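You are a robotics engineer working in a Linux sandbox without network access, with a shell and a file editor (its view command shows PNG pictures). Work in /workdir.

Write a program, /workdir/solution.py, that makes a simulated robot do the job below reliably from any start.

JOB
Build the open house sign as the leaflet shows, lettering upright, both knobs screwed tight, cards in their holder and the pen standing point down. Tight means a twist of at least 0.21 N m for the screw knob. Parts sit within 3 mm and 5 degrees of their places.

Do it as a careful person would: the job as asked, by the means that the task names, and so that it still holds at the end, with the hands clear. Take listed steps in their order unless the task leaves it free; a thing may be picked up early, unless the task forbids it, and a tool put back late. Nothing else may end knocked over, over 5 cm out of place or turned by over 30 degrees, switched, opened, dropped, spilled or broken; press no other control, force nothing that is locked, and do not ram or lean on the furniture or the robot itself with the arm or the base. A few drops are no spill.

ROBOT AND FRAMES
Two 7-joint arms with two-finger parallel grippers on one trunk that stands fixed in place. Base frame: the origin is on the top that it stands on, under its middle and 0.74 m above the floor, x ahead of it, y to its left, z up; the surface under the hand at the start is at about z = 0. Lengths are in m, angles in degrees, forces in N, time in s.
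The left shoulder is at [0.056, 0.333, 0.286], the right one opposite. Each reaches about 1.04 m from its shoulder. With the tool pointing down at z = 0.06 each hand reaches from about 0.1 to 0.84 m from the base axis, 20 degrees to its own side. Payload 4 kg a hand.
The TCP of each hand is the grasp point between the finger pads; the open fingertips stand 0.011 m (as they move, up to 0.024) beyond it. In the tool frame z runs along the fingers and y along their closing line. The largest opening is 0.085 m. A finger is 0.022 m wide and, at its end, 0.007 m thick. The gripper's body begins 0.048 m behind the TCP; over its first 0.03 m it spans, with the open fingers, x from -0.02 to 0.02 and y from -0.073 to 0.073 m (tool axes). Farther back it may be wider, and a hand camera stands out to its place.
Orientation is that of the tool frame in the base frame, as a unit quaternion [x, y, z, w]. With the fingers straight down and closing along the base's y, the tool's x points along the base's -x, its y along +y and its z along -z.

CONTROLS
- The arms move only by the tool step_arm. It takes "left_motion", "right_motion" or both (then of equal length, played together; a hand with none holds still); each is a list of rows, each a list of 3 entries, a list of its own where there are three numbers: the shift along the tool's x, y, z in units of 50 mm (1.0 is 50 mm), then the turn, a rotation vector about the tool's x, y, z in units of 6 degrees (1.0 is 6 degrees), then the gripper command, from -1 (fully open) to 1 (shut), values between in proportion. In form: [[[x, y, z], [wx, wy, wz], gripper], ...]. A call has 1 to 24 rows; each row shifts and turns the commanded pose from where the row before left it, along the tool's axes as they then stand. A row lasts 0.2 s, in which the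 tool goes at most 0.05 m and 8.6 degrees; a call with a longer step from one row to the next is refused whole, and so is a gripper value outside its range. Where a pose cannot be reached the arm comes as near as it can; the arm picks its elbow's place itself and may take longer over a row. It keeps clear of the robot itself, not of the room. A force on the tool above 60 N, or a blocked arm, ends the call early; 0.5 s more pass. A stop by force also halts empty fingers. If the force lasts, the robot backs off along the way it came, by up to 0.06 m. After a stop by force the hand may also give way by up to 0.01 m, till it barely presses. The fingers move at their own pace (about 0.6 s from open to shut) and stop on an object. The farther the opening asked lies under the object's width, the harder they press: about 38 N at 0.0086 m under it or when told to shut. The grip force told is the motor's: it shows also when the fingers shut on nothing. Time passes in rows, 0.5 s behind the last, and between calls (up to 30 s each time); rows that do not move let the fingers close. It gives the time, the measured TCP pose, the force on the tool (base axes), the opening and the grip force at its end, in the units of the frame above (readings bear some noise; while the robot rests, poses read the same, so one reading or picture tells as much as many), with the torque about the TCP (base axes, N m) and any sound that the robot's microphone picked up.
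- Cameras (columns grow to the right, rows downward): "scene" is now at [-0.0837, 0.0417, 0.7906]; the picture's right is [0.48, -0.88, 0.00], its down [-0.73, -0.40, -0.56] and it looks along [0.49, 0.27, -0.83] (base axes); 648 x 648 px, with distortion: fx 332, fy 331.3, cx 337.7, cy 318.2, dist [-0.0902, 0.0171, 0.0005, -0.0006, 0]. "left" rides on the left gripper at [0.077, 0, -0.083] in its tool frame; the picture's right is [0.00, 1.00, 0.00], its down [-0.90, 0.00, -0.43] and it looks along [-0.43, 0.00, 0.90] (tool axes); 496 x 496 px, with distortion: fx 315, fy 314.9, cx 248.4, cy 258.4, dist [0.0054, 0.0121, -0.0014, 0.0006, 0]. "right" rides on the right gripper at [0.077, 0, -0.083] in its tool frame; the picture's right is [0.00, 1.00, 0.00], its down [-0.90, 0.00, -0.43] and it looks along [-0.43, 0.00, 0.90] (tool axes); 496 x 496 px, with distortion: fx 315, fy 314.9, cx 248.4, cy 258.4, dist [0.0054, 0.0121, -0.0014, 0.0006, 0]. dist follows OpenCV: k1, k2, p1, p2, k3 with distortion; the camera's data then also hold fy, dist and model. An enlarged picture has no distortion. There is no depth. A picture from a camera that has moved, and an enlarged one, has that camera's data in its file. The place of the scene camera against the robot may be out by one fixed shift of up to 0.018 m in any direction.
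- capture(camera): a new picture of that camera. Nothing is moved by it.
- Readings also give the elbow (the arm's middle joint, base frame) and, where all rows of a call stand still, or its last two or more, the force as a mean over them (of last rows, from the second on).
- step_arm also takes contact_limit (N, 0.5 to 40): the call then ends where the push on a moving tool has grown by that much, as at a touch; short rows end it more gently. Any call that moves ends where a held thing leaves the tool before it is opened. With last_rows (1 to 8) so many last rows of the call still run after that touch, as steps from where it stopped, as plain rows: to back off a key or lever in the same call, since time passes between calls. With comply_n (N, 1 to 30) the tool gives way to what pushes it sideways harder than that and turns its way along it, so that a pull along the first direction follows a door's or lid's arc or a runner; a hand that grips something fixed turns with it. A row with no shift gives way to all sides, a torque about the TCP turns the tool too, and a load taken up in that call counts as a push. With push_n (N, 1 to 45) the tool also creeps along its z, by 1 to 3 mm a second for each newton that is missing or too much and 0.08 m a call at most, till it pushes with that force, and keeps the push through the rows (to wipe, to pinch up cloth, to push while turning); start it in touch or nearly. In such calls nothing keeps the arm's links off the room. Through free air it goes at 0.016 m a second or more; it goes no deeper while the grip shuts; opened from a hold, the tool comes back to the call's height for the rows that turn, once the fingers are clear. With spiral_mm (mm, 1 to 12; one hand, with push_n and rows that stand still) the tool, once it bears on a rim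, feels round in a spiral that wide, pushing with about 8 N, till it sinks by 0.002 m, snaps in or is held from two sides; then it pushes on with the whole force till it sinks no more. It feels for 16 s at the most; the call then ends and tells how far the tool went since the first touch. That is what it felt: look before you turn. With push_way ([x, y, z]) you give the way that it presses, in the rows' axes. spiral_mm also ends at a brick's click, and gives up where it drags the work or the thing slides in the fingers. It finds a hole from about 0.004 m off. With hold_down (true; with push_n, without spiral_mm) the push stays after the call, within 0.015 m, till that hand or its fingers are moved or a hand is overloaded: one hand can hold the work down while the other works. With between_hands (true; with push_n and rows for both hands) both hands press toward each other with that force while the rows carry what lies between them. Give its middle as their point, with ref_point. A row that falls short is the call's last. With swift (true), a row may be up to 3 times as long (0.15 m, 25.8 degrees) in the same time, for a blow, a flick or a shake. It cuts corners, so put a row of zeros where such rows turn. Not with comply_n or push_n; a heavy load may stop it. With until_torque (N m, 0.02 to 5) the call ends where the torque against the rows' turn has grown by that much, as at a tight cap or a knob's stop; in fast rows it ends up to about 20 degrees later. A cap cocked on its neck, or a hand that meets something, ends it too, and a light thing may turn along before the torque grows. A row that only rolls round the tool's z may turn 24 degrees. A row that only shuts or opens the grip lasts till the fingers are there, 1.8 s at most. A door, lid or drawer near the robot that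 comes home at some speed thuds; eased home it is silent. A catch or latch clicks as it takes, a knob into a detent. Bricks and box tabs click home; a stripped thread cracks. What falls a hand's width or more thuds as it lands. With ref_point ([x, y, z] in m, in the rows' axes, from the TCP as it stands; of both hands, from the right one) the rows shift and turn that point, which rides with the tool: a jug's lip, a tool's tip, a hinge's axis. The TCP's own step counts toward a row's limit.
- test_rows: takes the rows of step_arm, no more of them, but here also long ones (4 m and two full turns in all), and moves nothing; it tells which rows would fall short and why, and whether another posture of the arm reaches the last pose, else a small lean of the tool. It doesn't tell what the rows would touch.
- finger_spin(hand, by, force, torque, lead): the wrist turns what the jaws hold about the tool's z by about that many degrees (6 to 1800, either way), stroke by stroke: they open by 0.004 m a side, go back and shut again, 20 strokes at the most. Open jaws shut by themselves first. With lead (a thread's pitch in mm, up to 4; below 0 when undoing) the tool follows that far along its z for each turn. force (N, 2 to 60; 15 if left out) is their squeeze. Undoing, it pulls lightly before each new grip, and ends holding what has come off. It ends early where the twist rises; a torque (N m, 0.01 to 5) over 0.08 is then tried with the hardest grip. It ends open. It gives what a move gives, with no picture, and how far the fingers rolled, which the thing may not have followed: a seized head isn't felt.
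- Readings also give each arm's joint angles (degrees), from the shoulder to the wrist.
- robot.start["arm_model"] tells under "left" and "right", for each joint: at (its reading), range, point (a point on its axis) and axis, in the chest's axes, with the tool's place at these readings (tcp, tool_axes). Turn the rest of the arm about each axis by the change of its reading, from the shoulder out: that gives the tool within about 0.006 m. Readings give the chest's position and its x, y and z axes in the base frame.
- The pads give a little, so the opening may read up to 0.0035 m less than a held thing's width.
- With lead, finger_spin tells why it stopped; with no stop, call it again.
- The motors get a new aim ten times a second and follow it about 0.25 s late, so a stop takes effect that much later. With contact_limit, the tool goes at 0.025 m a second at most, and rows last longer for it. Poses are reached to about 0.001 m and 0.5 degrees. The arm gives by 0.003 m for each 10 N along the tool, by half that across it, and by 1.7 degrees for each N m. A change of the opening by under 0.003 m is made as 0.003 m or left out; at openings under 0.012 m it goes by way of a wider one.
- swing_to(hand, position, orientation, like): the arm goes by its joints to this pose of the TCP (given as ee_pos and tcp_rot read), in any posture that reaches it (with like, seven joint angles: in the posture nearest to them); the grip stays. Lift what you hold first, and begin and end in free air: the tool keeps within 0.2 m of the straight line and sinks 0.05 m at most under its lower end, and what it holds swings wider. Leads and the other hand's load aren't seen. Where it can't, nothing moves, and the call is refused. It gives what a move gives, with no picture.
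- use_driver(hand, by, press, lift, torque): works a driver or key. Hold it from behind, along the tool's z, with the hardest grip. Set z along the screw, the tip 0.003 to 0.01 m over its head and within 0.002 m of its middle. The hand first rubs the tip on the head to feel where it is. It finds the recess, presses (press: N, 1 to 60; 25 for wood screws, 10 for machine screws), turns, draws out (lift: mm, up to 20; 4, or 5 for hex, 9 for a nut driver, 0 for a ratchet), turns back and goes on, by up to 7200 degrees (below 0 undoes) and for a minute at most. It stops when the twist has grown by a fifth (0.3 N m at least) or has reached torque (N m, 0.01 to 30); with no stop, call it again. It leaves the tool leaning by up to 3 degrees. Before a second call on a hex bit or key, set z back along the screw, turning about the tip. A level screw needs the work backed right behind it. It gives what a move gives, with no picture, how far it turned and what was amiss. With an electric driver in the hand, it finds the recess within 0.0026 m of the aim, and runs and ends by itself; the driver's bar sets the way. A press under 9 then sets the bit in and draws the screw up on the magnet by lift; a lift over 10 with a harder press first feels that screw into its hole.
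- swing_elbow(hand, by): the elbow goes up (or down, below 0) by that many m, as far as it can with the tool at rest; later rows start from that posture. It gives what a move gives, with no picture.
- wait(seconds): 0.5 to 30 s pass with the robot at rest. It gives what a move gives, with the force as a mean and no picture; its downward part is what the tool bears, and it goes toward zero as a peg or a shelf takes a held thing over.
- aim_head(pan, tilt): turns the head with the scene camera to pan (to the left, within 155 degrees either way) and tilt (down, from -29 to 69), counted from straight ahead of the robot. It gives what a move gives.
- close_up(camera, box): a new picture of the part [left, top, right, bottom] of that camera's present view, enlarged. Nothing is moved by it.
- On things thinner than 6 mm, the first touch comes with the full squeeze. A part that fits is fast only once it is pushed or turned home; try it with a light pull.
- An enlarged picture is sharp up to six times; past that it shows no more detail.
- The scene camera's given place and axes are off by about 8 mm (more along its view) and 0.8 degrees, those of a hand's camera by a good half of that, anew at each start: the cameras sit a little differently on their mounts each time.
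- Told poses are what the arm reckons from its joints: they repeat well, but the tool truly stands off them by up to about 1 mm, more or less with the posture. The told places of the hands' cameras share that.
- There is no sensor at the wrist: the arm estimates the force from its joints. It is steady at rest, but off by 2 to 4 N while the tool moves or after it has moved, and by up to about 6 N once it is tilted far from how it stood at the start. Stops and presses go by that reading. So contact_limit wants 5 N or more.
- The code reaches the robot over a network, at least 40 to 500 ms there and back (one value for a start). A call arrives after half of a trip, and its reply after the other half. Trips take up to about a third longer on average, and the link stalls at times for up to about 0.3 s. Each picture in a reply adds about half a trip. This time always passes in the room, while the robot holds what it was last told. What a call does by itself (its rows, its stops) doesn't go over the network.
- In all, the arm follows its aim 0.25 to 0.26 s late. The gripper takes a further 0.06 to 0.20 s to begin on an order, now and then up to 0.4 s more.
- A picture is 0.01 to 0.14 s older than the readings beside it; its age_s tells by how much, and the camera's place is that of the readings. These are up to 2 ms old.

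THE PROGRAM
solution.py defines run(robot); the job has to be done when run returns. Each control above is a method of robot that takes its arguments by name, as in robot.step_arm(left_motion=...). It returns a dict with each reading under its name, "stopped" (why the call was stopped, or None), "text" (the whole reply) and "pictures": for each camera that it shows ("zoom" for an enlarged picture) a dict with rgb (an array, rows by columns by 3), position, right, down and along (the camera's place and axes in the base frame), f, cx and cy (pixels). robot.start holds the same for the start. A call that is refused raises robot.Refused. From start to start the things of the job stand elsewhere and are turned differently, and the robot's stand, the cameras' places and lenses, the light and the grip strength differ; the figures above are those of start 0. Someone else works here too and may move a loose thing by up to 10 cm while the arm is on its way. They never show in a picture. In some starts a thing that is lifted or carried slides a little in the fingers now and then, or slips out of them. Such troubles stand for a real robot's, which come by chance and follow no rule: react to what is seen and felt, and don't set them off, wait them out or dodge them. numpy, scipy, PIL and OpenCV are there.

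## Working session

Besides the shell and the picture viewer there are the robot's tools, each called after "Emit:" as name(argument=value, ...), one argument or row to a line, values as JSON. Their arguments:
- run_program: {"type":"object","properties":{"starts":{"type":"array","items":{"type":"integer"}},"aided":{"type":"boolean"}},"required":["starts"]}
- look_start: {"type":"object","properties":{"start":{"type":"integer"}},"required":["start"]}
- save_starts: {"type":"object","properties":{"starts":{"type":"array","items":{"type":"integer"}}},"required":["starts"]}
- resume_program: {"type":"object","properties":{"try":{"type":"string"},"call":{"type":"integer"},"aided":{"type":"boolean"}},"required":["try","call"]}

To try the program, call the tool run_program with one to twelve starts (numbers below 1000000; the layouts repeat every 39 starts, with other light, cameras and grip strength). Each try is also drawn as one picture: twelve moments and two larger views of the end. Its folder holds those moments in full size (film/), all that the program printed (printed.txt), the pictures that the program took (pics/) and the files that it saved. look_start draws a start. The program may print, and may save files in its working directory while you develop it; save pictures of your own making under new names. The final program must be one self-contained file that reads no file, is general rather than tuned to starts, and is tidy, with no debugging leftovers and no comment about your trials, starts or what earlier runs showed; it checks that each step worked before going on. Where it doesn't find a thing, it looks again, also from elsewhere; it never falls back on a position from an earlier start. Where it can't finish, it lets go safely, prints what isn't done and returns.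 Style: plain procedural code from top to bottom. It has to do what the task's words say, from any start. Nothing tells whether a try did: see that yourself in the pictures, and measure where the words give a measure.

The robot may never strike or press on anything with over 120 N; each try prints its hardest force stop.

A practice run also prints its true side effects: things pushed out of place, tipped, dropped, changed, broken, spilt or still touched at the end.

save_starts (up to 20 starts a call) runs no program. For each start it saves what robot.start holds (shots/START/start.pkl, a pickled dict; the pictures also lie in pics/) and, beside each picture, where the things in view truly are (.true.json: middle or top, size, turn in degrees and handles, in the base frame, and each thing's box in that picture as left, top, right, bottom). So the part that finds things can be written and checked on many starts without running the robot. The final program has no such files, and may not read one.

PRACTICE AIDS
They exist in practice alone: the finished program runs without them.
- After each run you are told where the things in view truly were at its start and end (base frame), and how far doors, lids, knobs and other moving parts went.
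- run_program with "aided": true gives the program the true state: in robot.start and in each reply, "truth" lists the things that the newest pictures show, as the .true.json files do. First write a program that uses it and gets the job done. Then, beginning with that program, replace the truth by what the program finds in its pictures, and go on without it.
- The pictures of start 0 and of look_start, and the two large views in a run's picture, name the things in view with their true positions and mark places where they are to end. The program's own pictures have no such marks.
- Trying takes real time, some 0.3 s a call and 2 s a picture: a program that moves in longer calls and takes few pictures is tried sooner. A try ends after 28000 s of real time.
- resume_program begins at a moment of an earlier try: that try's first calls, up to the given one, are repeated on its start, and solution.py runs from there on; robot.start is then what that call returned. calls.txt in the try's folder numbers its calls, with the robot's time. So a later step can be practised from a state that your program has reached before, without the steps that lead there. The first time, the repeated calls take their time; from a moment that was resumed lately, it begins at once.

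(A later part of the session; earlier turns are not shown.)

```bash
cd /workdir && ls && cat src/a_geom.py src/b_fit.py
```

```text
a.png
b.png
c.png
dev.py
m1.py
m2.py
m3.py
m4.py
m5.py
mont.py
off.py
pics
runs
shots
solution.py
src
start0
tab.py
import cv2
import numpy as np
from scipy.spatial.transform import Rotation

# ---------------------------------------------------------------- frames

X, Y, Z = np.eye(3)


def frame(p=(0, 0, 0), R=None):
    T = np.eye(4)
    T[:3, 3] = p
    if R is not None:
        T[:3, :3] = R
    return T


def turn(axis, degrees):
    return frame(R=cv2.Rodrigues(np.radians(degrees) * np.asarray(axis, float))[0])


def nudge(x):
    """Frame from a shift (m) and a rotation vector (degrees)."""
    return frame(x[:3], cv2.Rodrigues(np.radians(np.asarray(x[3:6], float)))[0])


def offset(T):
    """Shift (m) and rotation vector (degrees) of a frame."""
    return np.r_[T[:3, 3], np.degrees(Rotation.from_matrix(T[:3, :3]).as_rotvec())]


def inv(T):
    return frame(-T[:3, :3].T @ T[:3, 3], T[:3, :3].T)


def apply(T, points):
    return np.asarray(points, float) @ T[:3, :3].T + T[:3, 3]


def norm(v):
    return np.linalg.norm(v, axis=-1)


def unit(v):
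    v = np.asarray(v, float)
    return v / np.maximum(norm(v), 1e-12)[..., None]


def angle(a, b):
    return np.degrees(np.arccos(np.clip(unit(a) @ unit(b), -1, 1)))


def heading(v):
    return np.degrees(np.arctan2(v[1], v[0]))


def wrap(degrees):
    return (degrees + 180) % 360 - 180


def shifted(T, d):
    return frame(d) @ T


def about(point, T):
    """The turn T taken about a point."""
    return frame(point) @ T @ frame(-np.asarray(point))


# ---------------------------------------------------------------- edge models
# An edge is a row: two ends, the normals of its two faces, and 1 if it shows only as an outline.

def box_edges(lo, hi):
    rows = []
    for k in range(3):
        i, j = (k + 1) % 3, (k + 2) % 3
        for si in (-1, 1):
            for sj in (-1, 1):
                a = np.array(lo, float)
                a[i], a[j] = (hi if si > 0 else lo)[i], (hi if sj > 0 else lo)[j]
                b = a.copy()
                b[k] = hi[k]
                rows.append(np.r_[a, b, si * np.eye(3)[i], sj * np.eye(3)[j], 0])
    return np.array(rows)


def rim_edges(corners, z, up=Z):
    pts = np.c_[np.array(corners, float), np.full(len(corners), z)]
    return np.array([np.r_[a, b, up, up, 0] for a, b in zip(pts, np.roll(pts, -1, 0))])


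def rectangle(x, y, half_x, half_y):
    return [(x - half_x, y - half_y), (x + half_x, y - half_y), (x + half_x, y + half_y), (x - half_x, y + half_y)]


def circle(x, y, radius, sides=24):
    a = np.arange(sides) * 2 * np.pi / sides
    return np.c_[x + radius * np.cos(a), y + radius * np.sin(a)]


def lathe_edges(profile, creases=(), sides=36):
    """Edges of a body turned about z from (radius, z) points that go from foot to top."""
    a = np.arange(sides + 1) * 2 * np.pi / sides
    ring = np.c_[np.cos(a), np.sin(a), 0 * a]
    between = unit(ring[1:] + ring[:-1])
    points = [r * ring + z * Z for r, z in profile]
    faces = [unit((z1 - z0) * between + (r0 - r1) * Z) for (r0, z0), (r1, z1) in zip(profile, profile[1:])]
    faces = [np.tile(-Z, (sides, 1))] + faces + [np.tile(Z, (sides, 1))]
    rows = []
    for k, p in enumerate(points):
        rows.append(np.c_[p[:-1], p[1:], faces[k], faces[k + 1], np.full(sides, k not in creases)])
        if k:
            rows.append(np.c_[points[k - 1][:-1], p[:-1], faces[k], np.roll(faces[k], 1, 0), np.ones(sides)])
    return np.vstack(rows)


def solid(lo, hi, T=None):
    """A box as its middle's frame and its half sizes."""
    lo, hi = np.array(lo, float), np.array(hi, float)
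    middle = frame((lo + hi) / 2)
    return (middle if T is None else T @ middle), (hi - lo) / 2


def placed(T, solids):
    return [(T @ S, half) for S, half in solids]


def hidden(eye, points, solids, margin=0.0):
    """Which points lie behind one of the solids, seen from the eye."""
    out = np.zeros(len(points), bool)
    for S, half in solids:
        o = (eye - S[:3, 3]) @ S[:3, :3]
        d = (points - eye) @ S[:3, :3] + 1e-12
        t0, t1 = (-half - margin - o) / d, (half + margin - o) / d
        near, far = np.minimum(t0, t1).max(1), np.maximum(t0, t1).min(1)
        out |= (near < far) & (near < 1) & (near > 0)
    return out

# ---------------------------------------------------------------- fitting models to pictures

def project(view, points):
    """Pixels of points given in the camera's frame."""
    return points[..., :2] / np.maximum(points[..., 2:], 1e-3) * view['f'] + view['centre']


def inside(view, uv, border=3):
    return ((uv > border) & (uv < np.array(view['image'].shape[1::-1]) - 1 - border)).all(-1)


def edge_points(view, model, M, screens=(), step=5.0):
    """Points on the edges that show, and their directions; M takes the model into the camera's frame."""
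    E = model['edges']
    eye = np.linalg.inv(M)[:3, 3]
    sight = unit(eye - (E[:, :3] + E[:, 3:6]) / 2)
    first, second = (sight * E[:, 6:9]).sum(1) > 0, (sight * E[:, 9:12]).sum(1) > 0
    E = E[np.where(E[:, 12] > 0, first != second, first | second)]
    E = E[(apply(M, E[:, :3])[:, 2] > 0.02) & (apply(M, E[:, 3:6])[:, 2] > 0.02)]
    length = norm(project(view, apply(M, E[:, :3])) - project(view, apply(M, E[:, 3:6])))
    ends = np.cumsum(np.minimum(length, 4000))
    marks = np.arange(step / 2, ends[-1] if len(ends) else 0, step)
    which = np.searchsorted(ends, marks)
    share = (ends[which] - marks) / np.minimum(length, 4000)[which]
    along = E[which, 3:6] - E[which, :3]
    points = E[which, 3:6] - share[:, None] * along
    seen = inside(view, project(view, apply(M, points)))
    points, along = points[seen], unit(along[seen])
    seen = ~hidden(eye, points, model['cores'], -0.0004) & ~hidden(np.zeros(3), apply(M, points), screens)
    return points[seen], along[seen]


def edge_normals(view, M, points, along):
    uv = project(view, apply(M, points))
    tangent = unit(project(view, apply(M, points + 1e-4 * along)) - uv)
    return uv, tangent[:, ::-1] * [1, -1]


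def sample(image, uv):
    uv = uv.astype(np.float32)
    return cv2.remap(image, uv[..., 0], uv[..., 1], cv2.INTER_LINEAR, borderMode=cv2.BORDER_REPLICATE)


def nearest_edges(view, uv, normal, reach):
    """For each point the likeliest edge across it: how far off in pixels, and how clear (0 to 1)."""
    span = int(np.ceil(reach)) + 2
    steps = np.arange(-span, span + 1)
    line = uv[:, None] + steps[None, :, None] * normal[:, None]
    side = (normal[:, ::-1] * [1, -1])[:, None]
    profile = sum(sample(view['image'], line + k * side) for k in (-2, -1, 0, 1, 2)) / 5
    slope = norm(profile[:, 2:] - profile[:, :-2])
    mid, before, after = slope[:, 1:-1], slope[:, :-2], slope[:, 2:]
    clear = mid ** 2 / (mid ** 2 + view['faint'] ** 2) * ((mid >= before) & (mid > after))
    best = np.argmax(clear * mid ** 0.3 * np.exp(-0.5 * (steps[2:-2] / (0.6 * reach)) ** 2), 1)
    rows = np.arange(len(uv))
    m, b, a = mid[rows, best], before[rows, best], after[rows, best]
    fine = np.clip(0.5 * (a - b) / np.maximum(2 * m - a - b, 1e-9), -0.5, 0.5)
    return steps[2:-2][best] + fine, clear[rows, best]


def fit(jobs, sigma, reach, step=5.0):
    """Finds the numbers x (0 give or take sigma) that lay models on their edges in pictures.

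    A job is (view, model, function from x to the model's frame in the camera's, screens in the camera's frame).
    reach is how far off (m) the edges may be at first. Gives x, each job's share of edges found, and x's spread."""
    sigma = np.array(sigma, float)
    x = np.zeros(len(sigma))
    free = np.flatnonzero(sigma)
    shares, H = [0.0] * len(jobs), np.eye(len(free))
    for narrowing in (1, 0.6, 0.35, 0.2, 0.1, 0.05, 0):
        marks = []
        for k, (view, model, place, screens) in enumerate(jobs):
            M = place(x)
            points, along = edge_points(view, model, M, screens, step)
            shares[k] = 0.0
            if len(points) < 4:
                continue
            uv, normal = edge_normals(view, M, points, along)
            scale = view['f'] / np.median(apply(M, points)[:, 2])
            pixels = np.clip(reach * narrowing * scale, 2.5, 60)
            off, clear = nearest_edges(view, uv, normal, pixels)
            shares[k] = np.mean(clear * np.exp(-0.5 * (off / max(1.2, 0.0003 * scale)) ** 2))
            marks.append((view, place, points, uv + off[:, None] * normal, normal, clear, pixels))
        for _ in range(3):
            H, g = np.eye(len(free)), -x[free] / sigma[free]
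            for view, place, points, goal, normal, clear, pixels in marks:
                M = place(x)
                now = project(view, apply(M, points))
                miss = ((goal - now) * normal).sum(1)
                J = np.zeros((len(points), len(free)))
                for i, k in enumerate(free):
                    moved = place(x + 1e-3 * sigma * (np.arange(len(x)) == k))
                    if not np.array_equal(moved, M):
                        J[:, i] = ((project(view, apply(moved, points)) - now) * normal).sum(1) * 1e3
                weight = clear / (1 + (miss / (0.3 * pixels)) ** 2) ** 2 / (0.6 * pixels) ** 2
                H += J.T @ (weight[:, None] * J)
                g += J.T @ (weight * miss)
            x[free] += np.linalg.solve(H, g) * sigma[free]
    spread = np.zeros(len(x))
    spread[free] = np.sqrt(np.diag(np.linalg.inv(H))) * sigma[free]
    return x, shares, spread


def make_view(picture):
    rgb = picture['rgb'].astype(np.float32)
    image = cv2.GaussianBlur(np.log(rgb + 25), (0, 0), 0.8)
    grain = np.median(norm(image[:, 2:] - image[:, :-2]))
    axes = np.array([picture['right'], picture['down'], picture['along']]).T
    told = frame(picture['position'], Rotation.from_matrix(axes).as_matrix())
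    return dict(rgb=rgb, image=image, faint=max(1.5 * grain, 0.025), told=told, f=picture['f'],
                centre=np.array([picture['cx'], picture['cy']]))
```

```bash
cd /workdir && cat off.py dev.py tab.py && cat shots/0/pics/000_scene.true.json | head -c 5000; ls runs
```

```text
# offline helpers
import pickle,json,glob,sys
from PIL import Image
np.set_printoptions(precision=3,suppress=True,linewidth=200)
def loadpic(path):
    p=json.load(open(path[:-4]+'.json')); p['rgb']=np.array(Image.open(path).convert('RGB')); return p
def overlay(view,items,scale=1,step=4):
    im=np.clip(view['rgb']*(200/np.percentile(view['rgb'],99)),0,255).astype(np.uint8)
    im=cv2.resize(im,None,fx=scale,fy=scale,interpolation=cv2.INTER_CUBIC)
    for model,M,screens in items:
        pts,al=edge_points(view,model,M,screens,step)
        for u,v in (project(view,apply(M,pts))+0.5)*scale-0.5: cv2.circle(im,(int(u*16),int(v*16)),10,(0,255,255),-1,cv2.LINE_AA,4)
    return im
def tile(ims,cols,out,size=None):
    if size: ims=[cv2.resize(m,(size,size),interpolation=cv2.INTER_AREA) for m in ims]
    h,w=ims[0].shape[:2]; W=np.zeros((h*((len(ims)+cols-1)//cols),w*cols,3),np.uint8)
    for i,m in enumerate(ims): W[h*(i//cols):h*(i//cols+1),w*(i%cols):w*(i%cols+1)]=m
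    Image.fromarray(W).save(out)
import pickle
DOWN=turn(Y,180)
S={}; LOG=[]; OUT=open('log.txt','w')
np.set_printoptions(precision=2,suppress=True,linewidth=200)
def say(*a): print(*a,file=OUT,flush=True)
def pose(h='left'): return frame(S['r'][h+'_ee_pos'],Rotation.from_quat(S['r'][h+'_tcp_rot']).as_matrix())
def move(robot,T,g=-1,h='left',**kw):
    T0=pose(h); d=T[:3,3]-T0[:3,3]; w=offset(inv(T0)@T)[3:]
    n=int(max(1,np.ceil(norm(d)/0.04),np.ceil(norm(w)/8)))
    rows=[[list((T0@nudge(np.r_[0,0,0,w*i/n]))[:3,:3].T@d/n/0.05),list(w/n/6),g] for i in range(n)]
    for i in range(0,n,24): S['r']=robot.step_arm(**{h+'_motion':rows[i:i+24]},**kw)
    e=err(T,h); S['r0']=S['r']; S['r']=robot.wait(seconds=0.5)
    say('move',e,'->',err(T,h),S['r0']['stopped'],S['r'][h+'_wrist_force'],S['r'][h+'_grip_width'])
def err(T,h='left'):
    P=pose(h); return np.r_[(P[:3,3]-T[:3,3])*1e3,offset(frame(R=P[:3,:3]@T[:3,:3].T))[3:]]
def snap(robot,tag,box,cam='left'):
    r=robot.close_up(camera=cam,box=box)
    LOG.append(dict(tag=tag,cam=cam,pic=r['pictures']['zoom'],state={k:v for k,v in S['r'].items() if k not in('pictures','text')},truth=r.get('truth')))
    say(tag,[(t['name'],t['centre'],t.get('yaw'),t.get('tilt')) for t in r['truth'] if tag in t['name']])
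def grip(robot,g):
    S['r']=robot.step_arm(left_motion=[[[0,0,0],[0,0,0],g]]); say('grip',g,S['r']['left_grip_width'],S['r']['left_finger_force'],S['r']['left_wrist_force'])
def rightlook(robot,tag,P,half):
    c=robot.capture(camera='right')['pictures']['right']; d=np.array(P)-c['position']; z=d@c['along']
    u,v,w=c['cx']+c['f']*d@c['right']/z,c['cy']+c['f']*d@c['down']/z,c['f']*half/z
    snap(robot,tag,[int(max(0,u-w)),int(max(0,v-w)),int(min(496,u+w)),int(min(496,v+w))],'right')
def run(robot):
    S['r']=robot.start
    move(robot,frame([0.35,-0.1,0.30])@turn(Z,90)@turn(Y,-55)@DOWN,h='right')
    move(robot,frame([0.33,0.5,0.33])@turn(Z,-90)@DOWN)
    T=pose()
    for i in range(5):
        S['r']=robot.step_arm(left_motion=[[[0.2/50,0,0],[0,0,0],-1]]); e=err(T); S['r']=robot.wait(seconds=0.5); say('tiny',e,err(T))
    for i in range(3):
        S['r']=robot.step_arm(left_motion=[[[0,0,0],[0.1/6,0,0],-1]]); e=err(T); S['r']=robot.wait(seconds=0.5); say('tinyrot',e,err(T))
    for T in [frame([0.33,0.45,0.25])@turn(Z,-90)@DOWN,frame([0.455,0.6,0.25])@turn(Z,-90)@DOWN]:
        for i in range(4): move(robot,T)
    # post
    P=frame([0.455,0.6,0.155])@turn(Z,-90)@DOWN
    move(robot,shifted(P,[0,0,0.06]),0); move(robot,P,0); move(robot,P,0); snap(robot,'post',[148,150,348,350]); grip(robot,1); snap(robot,'post',[148,150,348,350])
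    move(robot,shifted(P,[0,0,0.04]),1); snap(robot,'post',[198,230,298,330])
    move(robot,shifted(P,[0,0,0.2]),1)
    H=frame([0.35,0.22,0.35])@turn(Z,-180)@DOWN
    move(robot,H,1); rightlook(robot,'post',[0.35,0.22,0.22],0.035); rightlook(robot,'post',[0.35,0.22,0.34],0.14)
    H=frame([0.35,0.22,0.35])@turn(Z,-90)@DOWN
    move(robot,H,1); rightlook(robot,'post',[0.35,0.22,0.22],0.035); rightlook(robot,'post',[0.35,0.22,0.40],0.12)
    # into the socket
    Q=frame([0.33,0.292,0.16])@turn(Z,-90)@DOWN
    move(robot,shifted(Q,[0,0,0.025]),1); move(robot,shifted(Q,[0,0,0.025]),1); snap(robot,'post',[198,240,298,340])
    move(robot,shifted(Q,[0,0,-0.003]),1,contact_limit=8); say(S['r0']['text']); snap(robot,'post',[198,240,298,340])
    grip(robot,0); move(robot,shifted(Q,[0,0,0.14]),0); snap(robot,'post',[148,150,348,350])
    # rail
    P=frame([0.43,0.39,0.04])@turn(Z,-90)@DOWN
    move(robot,shifted(P,[0,0,0.26]),0); move(robot,shifted(P,[0,0,0.02]),0);move(robot,P,0); snap(robot,'rail',[0,0,496,496]); grip(robot,1)
    move(robot,shifted(P,[0,0,0.35]),1);  snap(robot,'rail',[0,0,496,496])
    H=frame([0.35,0.25,0.42])@turn(Z,-150)@DOWN
    move(robot,H,1); rightlook(robot,'rail',[0.35,0.25,0.41],0.13)
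    move(robot,shifted(P,[0,0,0.35]),1); move(robot,shifted(P,[0,0,0.01]),1); move(robot,P,1,contact_limit=6); grip(robot,0); move(robot,shifted(P,[0,0,0.3]),0)
    # pen
    P=frame([0.425,0.155,0.125])@turn(Z,-180)@DOWN
    move(robot,shifted(P,[0,0,0.2]),0); move(robot,P,0); grip(robot,1); move(robot,shifted(P,[0,0,0.2]),1); snap(robot,'pen',[198,240,298,340]); rightlook(robot,'pen',[0.425,0.155,0.27],0.08)
    pickle.dump(LOG,open('log.pkl','wb'))
import json,pickle,glob,collections
for s in range(39):
    th={}
    for c in ['scene','left','right']:
        for t in json.load(open(f'shots/{s}/pics/000_{c}.true.json'))['things']:
            th[(t['name'],tuple(t['centre']))]=t
    g=lambda n:[t for k,t in sorted(th.items()) if k[0]==n]
    f=lambda t:"(%.3f %.3f %.3f y%d t%d)"%(*t['centre'],t['yaw'],t['tilt'])
    pen=g('guest pen')[0]['centre']
    print(s,'B %.3f %.3f'%(pen[0]-.13,pen[1]+.235),'pack',*map(f,g('business card pack')),'hold',*map(f,g('card holder')),'kn',*map(f,g('screw knob')),'P',*[t['yaw'] for t in g('grooved post')+g('red sign panel')+g('green sign strip')+g('blue sign strip')+g('cap rail')])
{"time_s": 0.0, "things": [{"name": "grooved post", "centre": [0.405, 0.69, 0.101], "size": [0.02, 0.02, 0.184], "yaw": -90.0, "tilt": 0, "foot_top_z": [0.009, 0.193], "box": [215, 223, 238, 268]}, {"name": "grooved post", "centre": [0.405, 0.6, 0.101], "size": [0.02, 0.02, 0.184], "yaw": 90.0, "tilt": 0, "foot_top_z": [0.009, 0.193], "box": [240, 233, 261, 277]}, {"name": "green sign strip", "centre": [0.275, 0.645, 0.023], "size": [0.186, 0.006, 0.03], "yaw": -90.0, "tilt": 0, "foot_top_z": [0.008, 0.038], "box": [215, 295, 244, 312]}, {"name": "red sign panel", "centre": [0.34, 0.645, 0.051], "size": [0.186, 0.006, 0.086], "yaw": -90.0, "tilt": 0, "foot_top_z":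 [0.008, 0.094], "box": [209, 260, 257, 294]}, {"name": "blue sign strip", "centre": [0.21, 0.645, 0.023], "size": [0.186, 0.006, 0.03], "yaw": -90.0, "tilt": 0, "foot_top_z": [0.008, 0.038], "box": [210, 314, 230, 329]}, {"name": "cap rail", "centre": [0.38, 0.39, 0.025], "size": [0.236, 0.022, 0.01], "yaw": -90.0, "tilt": 0, "foot_top_z": [0.02, 0.03], "box": [273, 287, 347, 324]}, {"name": "card holder", "centre": [0.152, 0.119, 0.02], "size": [0.1, 0.026, 0.028], "yaw": 154.0, "tilt": 7, "foot_top_z": [0.0, 0.041], "box": [338, 399, 377, 435]}, {"name": "business card pack", "centre": [0.378, 0.061, 0.034], "size": [0.089, 0.014, 0.051], "yaw": -50.0, "tilt": 0, "foot_top_z": [0.008, 0.059], "box": [397, 341, 435, 361]}, {"name": "guest pen", "centre": [0.375, 0.155, 0.072], "size": [0.011, 0.011, 0.128], "yaw": -90.0, "tilt": 0, "foot_top_z": [0.008, 0.136], "box": [380, 314, 389, 340]}, {"name": "screw knob", "centre": [0.292, 0.249, 0.023], "size": [0.03, 0.03, 0.037], "yaw": 74.0, "tilt": 90, "foot_top_z": [0.006, 0.04], "box": [330, 342, 344, 356]}, {"name": "screw knob", "centre": [0.382, 0.207, 0.023], "size": [0.03, 0.03, 0.037], "yaw": 139.0, "tilt": 90, "foot_top_z": [0.006, 0.04], "box": [360, 323, 373, 337]}, {"name": "studio microphone", "centre": [0.4, -0.188, 0.069], "size": [0.084, 0.11, 0.137], "yaw": -90.0, "tilt": 0, "foot_top_z": [0.0, 0.137], "box": [485, 351, 537, 414]}, {"name": "white lead", "centre": [0.312, -0.203, 0.003], "corners": [[0.329, -0.299, 0.006], [0.323, -0.119, 0.002], [0.294, -0.119, 0.002], [0.295, -0.299, 0.006]], "top_z": 0.007, "box": [466, 400, 544, 448]}, {"name": "blue lead", "centre": [0.246, -0.203, 0.003], "corners": [[0.263, -0.299, 0.006], [0.263, -0.12, 0.002], [0.234, -0.118, 0.002], [0.229, -0.299, 0.006]], "top_z":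 0.006, "box": [458, 421, 539, 475]}, {"name": "sign base", "centre": [0.245, 0.39, 0.021], "size": [0.25, 0.13, 0.026], "yaw": -90.0, "tilt": 0, "foot_top_z": [0.008, 0.034], "box": [240, 304, 336, 382]}, {"name": "red lead", "centre": [0.18, -0.203, 0.003], "corners": [[0.197, -0.299, 0.007], [0.191, -0.119, 0.002], [0.163, -0.12, 0.002], [0.163, -0.299, 0.007]], "top_z": 0.008, "box": [449, 448, 534, 503]}]}002_start1
004_start7
005_start7
006_start0
006_start1
006_start2
006_start7
007_start7
```

```bash
cd /workdir && python tab.py; ls runs/005_start7/pics | head -50; ls runs/004_start7/pics; cat mont.py
```

```text
0 B 0.245 0.390 pack (0.378 0.061 0.034 y-50 t0) hold (0.152 0.119 0.020 y154 t7) kn (0.292 0.249 0.023 y74 t90) (0.382 0.207 0.023 y139 t90) P 90.0 -90.0 -90.0 -90.0 -90.0 -90.0
1 B 0.295 0.440 pack (0.384 0.081 0.034 y83 t0) hold (0.207 0.175 0.021 y-19 t8) kn (0.152 0.335 0.015 y-147 t90) (0.532 0.254 0.019 y-3 t157) P 90.0 -90.0 -90.0 -90.0 -90.0 -90.0
2 B 0.295 0.340 pack (0.531 0.064 0.007 y81 t90) hold (0.220 0.017 0.022 y33 t0) kn (0.295 0.139 0.023 y106 t90) (0.376 0.160 0.023 y-146 t90) P 90.0 -90.0 -90.0 -90.0 -90.0 -90.0
3 B 0.295 0.340 pack (0.447 0.035 0.034 y104 t0) hold (0.277 0.015 0.022 y-126 t0) kn (0.188 0.127 0.015 y-44 t90) (0.482 0.233 0.023 y-170 t90) P 90.0 -90.0 -90.0 -90.0 -90.0 -90.0
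4 B 0.295 0.340 pack (0.466 0.027 0.034 y-49 t0) hold (0.238 0.043 0.022 y-131 t0) kn (0.172 0.173 0.015 y166 t90) (0.476 0.182 0.023 y-132 t90) P 90.0 -90.0 -90.0 -90.0 -90.0 -90.0
5 B 0.295 0.340 pack (0.490 0.096 0.034 y113 t0) hold (0.205 -0.006 0.021 y154 t8) kn (0.173 0.218 0.015 y-104 t90) (0.428 0.148 0.023 y-156 t90) P 90.0 -90.0 -90.0 -90.0 -90.0 -90.0
6 B 0.295 0.440 pack (0.390 0.129 0.034 y49 t0) hold (0.231 0.179 0.022 y-108 t0) kn (0.305 0.167 0.023 y175 t90) (0.386 0.238 0.023 y146 t90) P 90.0 -90.0 -90.0 -90.0 -90.0 -90.0
7 B 0.295 0.390 pack (0.340 0.105 0.034 y-90 t0) hold (0.207 0.004 0.014 y148 t0) kn (0.229 0.169 0.023 y-148 t90) (0.440 0.237 0.023 y60 t90) P 90.0 -90.0 -90.0 -90.0 -90.0 -90.0
8 B 0.295 0.340 pack (0.452 0.038 0.034 y-23 t0) hold (0.225 0.022 0.022 y16 t0) kn (0.238 0.150 0.023 y-167 t90) (0.362 0.162 0.023 y-107 t90) P 90.0 -90.0 -90.0 -90.0 -90.0 -90.0
9 B 0.295 0.390 pack (0.370 0.087 0.034 y102 t0) hold (0.205 0.074 0.021 y-42 t8) kn (0.173 0.276 0.015 y-16 t90) (0.542 0.342 0.015 y-179 t90) P 90.0 -90.0 -90.0 -90.0 -90.0 -90.0
10 B 0.245 0.390 pack (0.422 0.083 0.034 y-127 t0) hold (0.187 0.068 0.022 y-9 t0) kn (0.127 0.216 0.015 y128 t90) (0.491 0.222 0.015 y-15 t90) P 90.0 -90.0 -90.0 -90.0 -90.0 -90.0
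11 B 0.295 0.390 pack (0.378 0.164 0.034 y94 t0) hold (0.209 -0.008 0.014 y171 t0) kn (0.154 0.274 0.015 y41 t90) (0.474 0.303 0.023 y171 t90) P 90.0 -90.0 -90.0 -90.0 -90.0 -90.0
12 B 0.295 0.340 pack (0.427 0.022 0.034 y-107 t0) hold (0.194 0.027 0.019 y130 t7) kn (0.177 0.187 0.015 y75 t90) (0.517 0.403 0.018 y29 t123) P 90.0 -90.0 -90.0 -90.0 -90.0 -90.0
13 B 0.295 0.340 pack (0.472 0.023 0.034 y83 t0) hold (0.222 0.007 0.022 y-37 t0) kn (0.302 0.112 0.023 y27 t90) (0.480 0.242 0.023 y-158 t90) P 90.0 -90.0 -90.0 -90.0 -90.0 -90.0
14 B 0.295 0.440 pack (0.424 0.087 0.034 y-152 t0) hold (0.238 0.167 0.022 y-12 t0) kn (0.178 0.263 0.015 y1 t90) (0.474 0.318 0.023 y-130 t90) P 90.0 -90.0 -90.0 -90.0 -90.0 -90.0
15 B 0.295 0.440 pack (0.427 0.045 0.012 y35 t95) hold (0.189 0.093 0.018 y129 t25) kn (0.315 0.088 0.023 y-90 t90) (0.532 0.376 0.015 y51 t90) P 90.0 -90.0 -90.0 -90.0 -90.0 -90.0
16 B 0.295 0.440 pack (0.378 0.115 0.034 y61 t0) hold (0.209 0.109 0.021 y73 t16) kn (0.182 0.230 0.015 y25 t90) (0.513 0.296 0.016 y-41 t99) P 90.0 -90.0 -90.0 -90.0 -90.0 -90.0
17 B 0.295 0.340 pack (0.391 0.095 0.034 y88 t0) hold (0.225 0.005 0.022 y51 t0) kn (0.181 0.294 0.015 y112 t90) (0.473 0.157 0.023 y-24 t90) P 90.0 -90.0 -90.0 -90.0 -90.0 -90.0
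18 B 0.295 0.390 pack (0.488 0.114 0.034 y120 t0) hold (0.188 0.111 0.019 y-57 t7) kn (0.181 0.208 0.015 y-147 t90) (0.384 0.224 0.023 y119 t90) P 90.0 -90.0 -90.0 -90.0 -90.0 -90.0
19 B 0.295 0.340 pack (0.424 -0.007 0.034 y-113 t0) hold (0.220 0.099 0.022 y-13 t0) kn (0.155 0.251 0.015 y-49 t90) (0.448 0.164 0.023 y-90 t90) P 90.0 -90.0 -90.0 -90.0 -90.0 -90.0
20 B 0.295 0.440 pack (0.395 0.042 0.026 y177 t0) hold (0.224 0.203 0.022 y159 t0) kn (0.221 0.596 0.023 y-102 t90) (0.544 0.500 0.015 y-166 t90) P 90.0 -90.0 -90.0 -90.0 -90.0 -90.0
21 B 0.295 0.440 pack (0.375 0.084 0.034 y-91 t0) hold (0.237 0.129 0.022 y-143 t0) kn (0.143 0.322 0.015 y88 t90) (0.458 0.271 0.023 y-177 t90) P 90.0 -90.0 -90.0 -90.0 -90.0 -90.0
22 B 0.245 0.390 pack (0.358 0.105 0.034 y-161 t0) hold (0.215 0.025 0.021 y-119 t9) kn (0.238 0.195 0.023 y176 t90) (0.427 0.271 0.023 y174 t90) P 90.0 -90.0 -90.0 -90.0 -90.0 -90.0
23 B 0.295 0.340 pack (0.426 0.001 0.034 y77 t0) hold (0.191 -0.047 0.014 y114 t0) kn (0.180 0.216 0.015 y106 t90) (0.475 0.174 0.023 y-170 t90) P 90.0 -90.0 -90.0 -90.0 -90.0 -90.0
24 B 0.295 0.340 pack (0.473 0.053 0.034 y108 t0) hold (0.146 0.023 0.014 y-73 t0) kn (0.184 0.225 0.015 y-86 t90) (0.377 0.172 0.023 y102 t90) P 90.0 -90.0 -90.0 -90.0 -90.0 -90.0
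25 B 0.245 0.390 pack (0.299 0.020 0.032 y63 t10) hold (0.189 0.142 0.022 y-54 t0) kn (0.219 0.236 0.023 y109 t90) (0.316 0.170 0.023 y-108 t90) P 90.0 -90.0 -90.0 -90.0 -90.0 -90.0
26 B 0.245 0.390 pack (0.400 0.091 0.034 y160 t0) hold (0.230 0.061 0.022 y-25 t0) kn (0.133 0.205 0.015 y-31 t90) (0.427 0.247 0.023 y144 t90) P 90.0 -90.0 -90.0 -90.0 -90.0 -90.0
27 B 0.245 0.390 pack (0.323 0.046 0.034 y68 t0) hold (0.042 0.144 0.014 y54 t0) kn (0.128 0.224 0.015 y-158 t90) (0.459 0.373 0.016 y-48 t99) P 90.0 -90.0 -90.0 -90.0 -90.0 -90.0
28 B 0.245 0.340 pack (0.433 0.080 0.034 y-105 t0) hold (0.034 0.110 0.014 y21 t0) kn (0.235 0.134 0.023 y-177 t90) (0.498 0.205 0.015 y14 t90) P 90.0 -90.0 -90.0 -90.0 -90.0 -90.0
29 B 0.295 0.340 pack (0.413 0.022 0.034 y58 t0) hold (0.239 0.041 0.022 y-108 t0) kn (0.174 0.262 0.015 y29 t90) (0.511 0.162 0.016 y23 t100) P 90.0 -90.0 -90.0 -90.0 -90.0 -90.0
30 B 0.295 0.340 pack (0.448 0.063 0.034 y165 t0) hold (0.188 0.034 0.019 y-127 t7) kn (0.106 0.144 0.015 y120 t90) (0.359 0.122 0.023 y-136 t90) P 90.0 -90.0 -90.0 -90.0 -90.0 -90.0
31 B 0.295 0.440 pack (0.452 0.141 0.034 y130 t0) hold (0.309 0.063 0.020 y99 t7) kn (0.234 0.259 0.023 y157 t90) (0.537 0.339 0.015 y32 t90) P 90.0 -90.0 -90.0 -90.0 -90.0 -90.0
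32 B 0.295 0.340 pack (0.381 0.033 0.034 y115 t0) hold (0.217 0.058 0.022 y-151 t0) kn (0.176 0.214 0.015 y-146 t90) (0.371 0.132 0.023 y132 t90) P 90.0 -90.0 -90.0 -90.0 -90.0 -90.0
33 B 0.295 0.440 pack (0.354 0.045 0.007 y8 t90) hold (0.239 0.104 0.022 y89 t0) kn (0.173 0.370 0.015 y37 t90) (0.443 0.263 0.023 y101 t90) P 90.0 -90.0 -90.0 -90.0 -90.0 -90.0
34 B 0.295 0.390 pack (0.463 0.100 0.034 y160 t0) hold (0.236 0.088 0.022 y158 t0) kn (0.289 0.230 0.023 y145 t90) (0.467 0.181 0.023 y-34 t90) P 90.0 -90.0 -90.0 -90.0 -90.0 -90.0
35 B 0.245 0.390 pack (0.322 0.046 0.034 y-88 t0) hold (0.159 0.067 0.021 y41 t9) kn (0.171 0.190 0.023 y160 t90) (0.425 0.345 0.023 y-114 t90) P 90.0 -90.0 -90.0 -90.0 -90.0 -90.0
36 B 0.295 0.440 pack (0.364 0.085 0.034 y77 t0) hold (0.110 0.172 0.014 y-59 t0) kn (0.206 0.263 0.017 y-155 t105) (0.540 0.320 0.015 y6 t90) P 90.0 -90.0 -90.0 -90.0 -90.0 -90.0
37 B 0.245 0.390 pack (0.315 0.154 0.034 y131 t0) hold (0.215 0.055 0.022 y-74 t0) kn (0.171 0.234 0.023 y115 t90) (0.488 0.320 0.015 y-38 t90) P 90.0 -90.0 -90.0 -90.0 -90.0 -90.0
38 B 0.295 0.390 pack (0.368 0.064 0.034 y87 t0) hold (0.148 0.138 0.014 y89 t0) kn (0.305 0.121 0.023 y-177 t90) (0.452 0.237 0.023 y147 t90) P 90.0 -90.0 -90.0 -90.0 -90.0 -90.0
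000_left.json
000_left.png
000_right.json
000_right.png
000_scene.json
000_scene.png
008_zoom.json
008_zoom.png
010_zoom.json
010_zoom.png
013_zoom.json
013_zoom.png
015_zoom.json
015_zoom.png
017_zoom.json
017_zoom.png
020_zoom.json
020_zoom.png
022_zoom.json
022_zoom.png
024_zoom.json
024_zoom.png
027_zoom.json
027_zoom.png
029_zoom.json
029_zoom.png
031_zoom.json
031_zoom.png
034_zoom.json
034_zoom.png
038_zoom.json
038_zoom.png
040_zoom.json
040_zoom.png
042_zoom.json
042_zoom.png
045_zoom.json
045_zoom.png
000_left.json
000_left.png
000_right.json
000_right.png
000_scene.json
000_scene.png
005_scene.json
005_scene.png
006_zoom.json
006_zoom.png
007_zoom.json
007_zoom.png
008_zoom.json
008_zoom.png
009_zoom.json
009_zoom.png
010_zoom.json
010_zoom.png
011_zoom.json
011_zoom.png
013_left.json
013_left.png
014_zoom.json
014_zoom.png
015_zoom.json
015_zoom.png
016_zoom.json
016_zoom.png
019_left.json
019_left.png
020_zoom.json
020_zoom.png
021_zoom.json
021_zoom.png
022_zoom.json
022_zoom.png
import sys,glob
from PIL import Image, ImageDraw
# usage: mont.py out cols size rot files...
out,cols,size,rot=sys.argv[1],int(sys.argv[2]),int(sys.argv[3]),int(sys.argv[4]); fs=sys.argv[5:]
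W=Image.new('RGB',(size*cols,size*((len(fs)+cols-1)//cols)))
for i,f in enumerate(fs):
    m=Image.open(f).convert('RGB').rotate(rot).resize((size,size),Image.LANCZOS); ImageDraw.Draw(m).text((3,3),f.split('/')[-1][:-4],fill=(255,255,0))
    W.paste(m,(size*(i%cols),size*(i//cols)))
W.save(out)
```

View /workdir/start0/pics/000_scene.png

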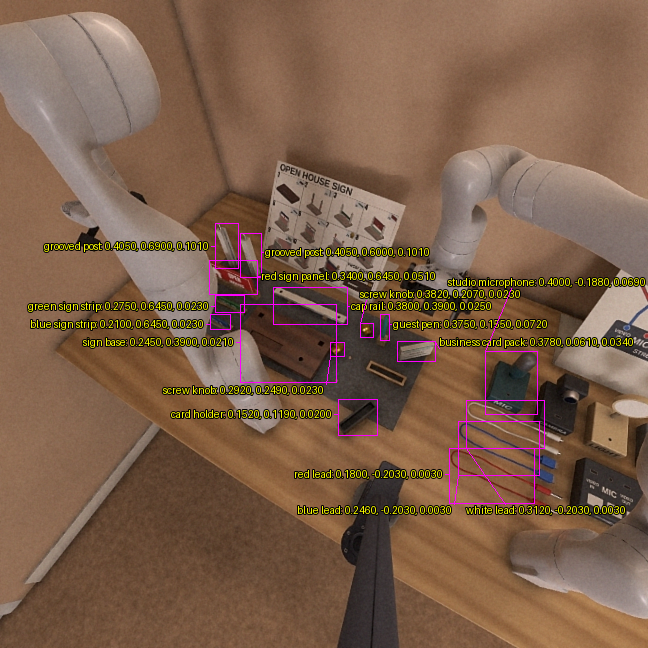

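```bash
cd /workdir && python mont.py a.png 4 300 0 runs/005_start7/pics/0*_zoom.png && python mont.py b.png 2 496 0 runs/004_start7/pics/01[3-4]*.png runs/004_start7/pics/019_left.png runs/004_start7/pics/022_zoom.png
```

```text
(no output)
```

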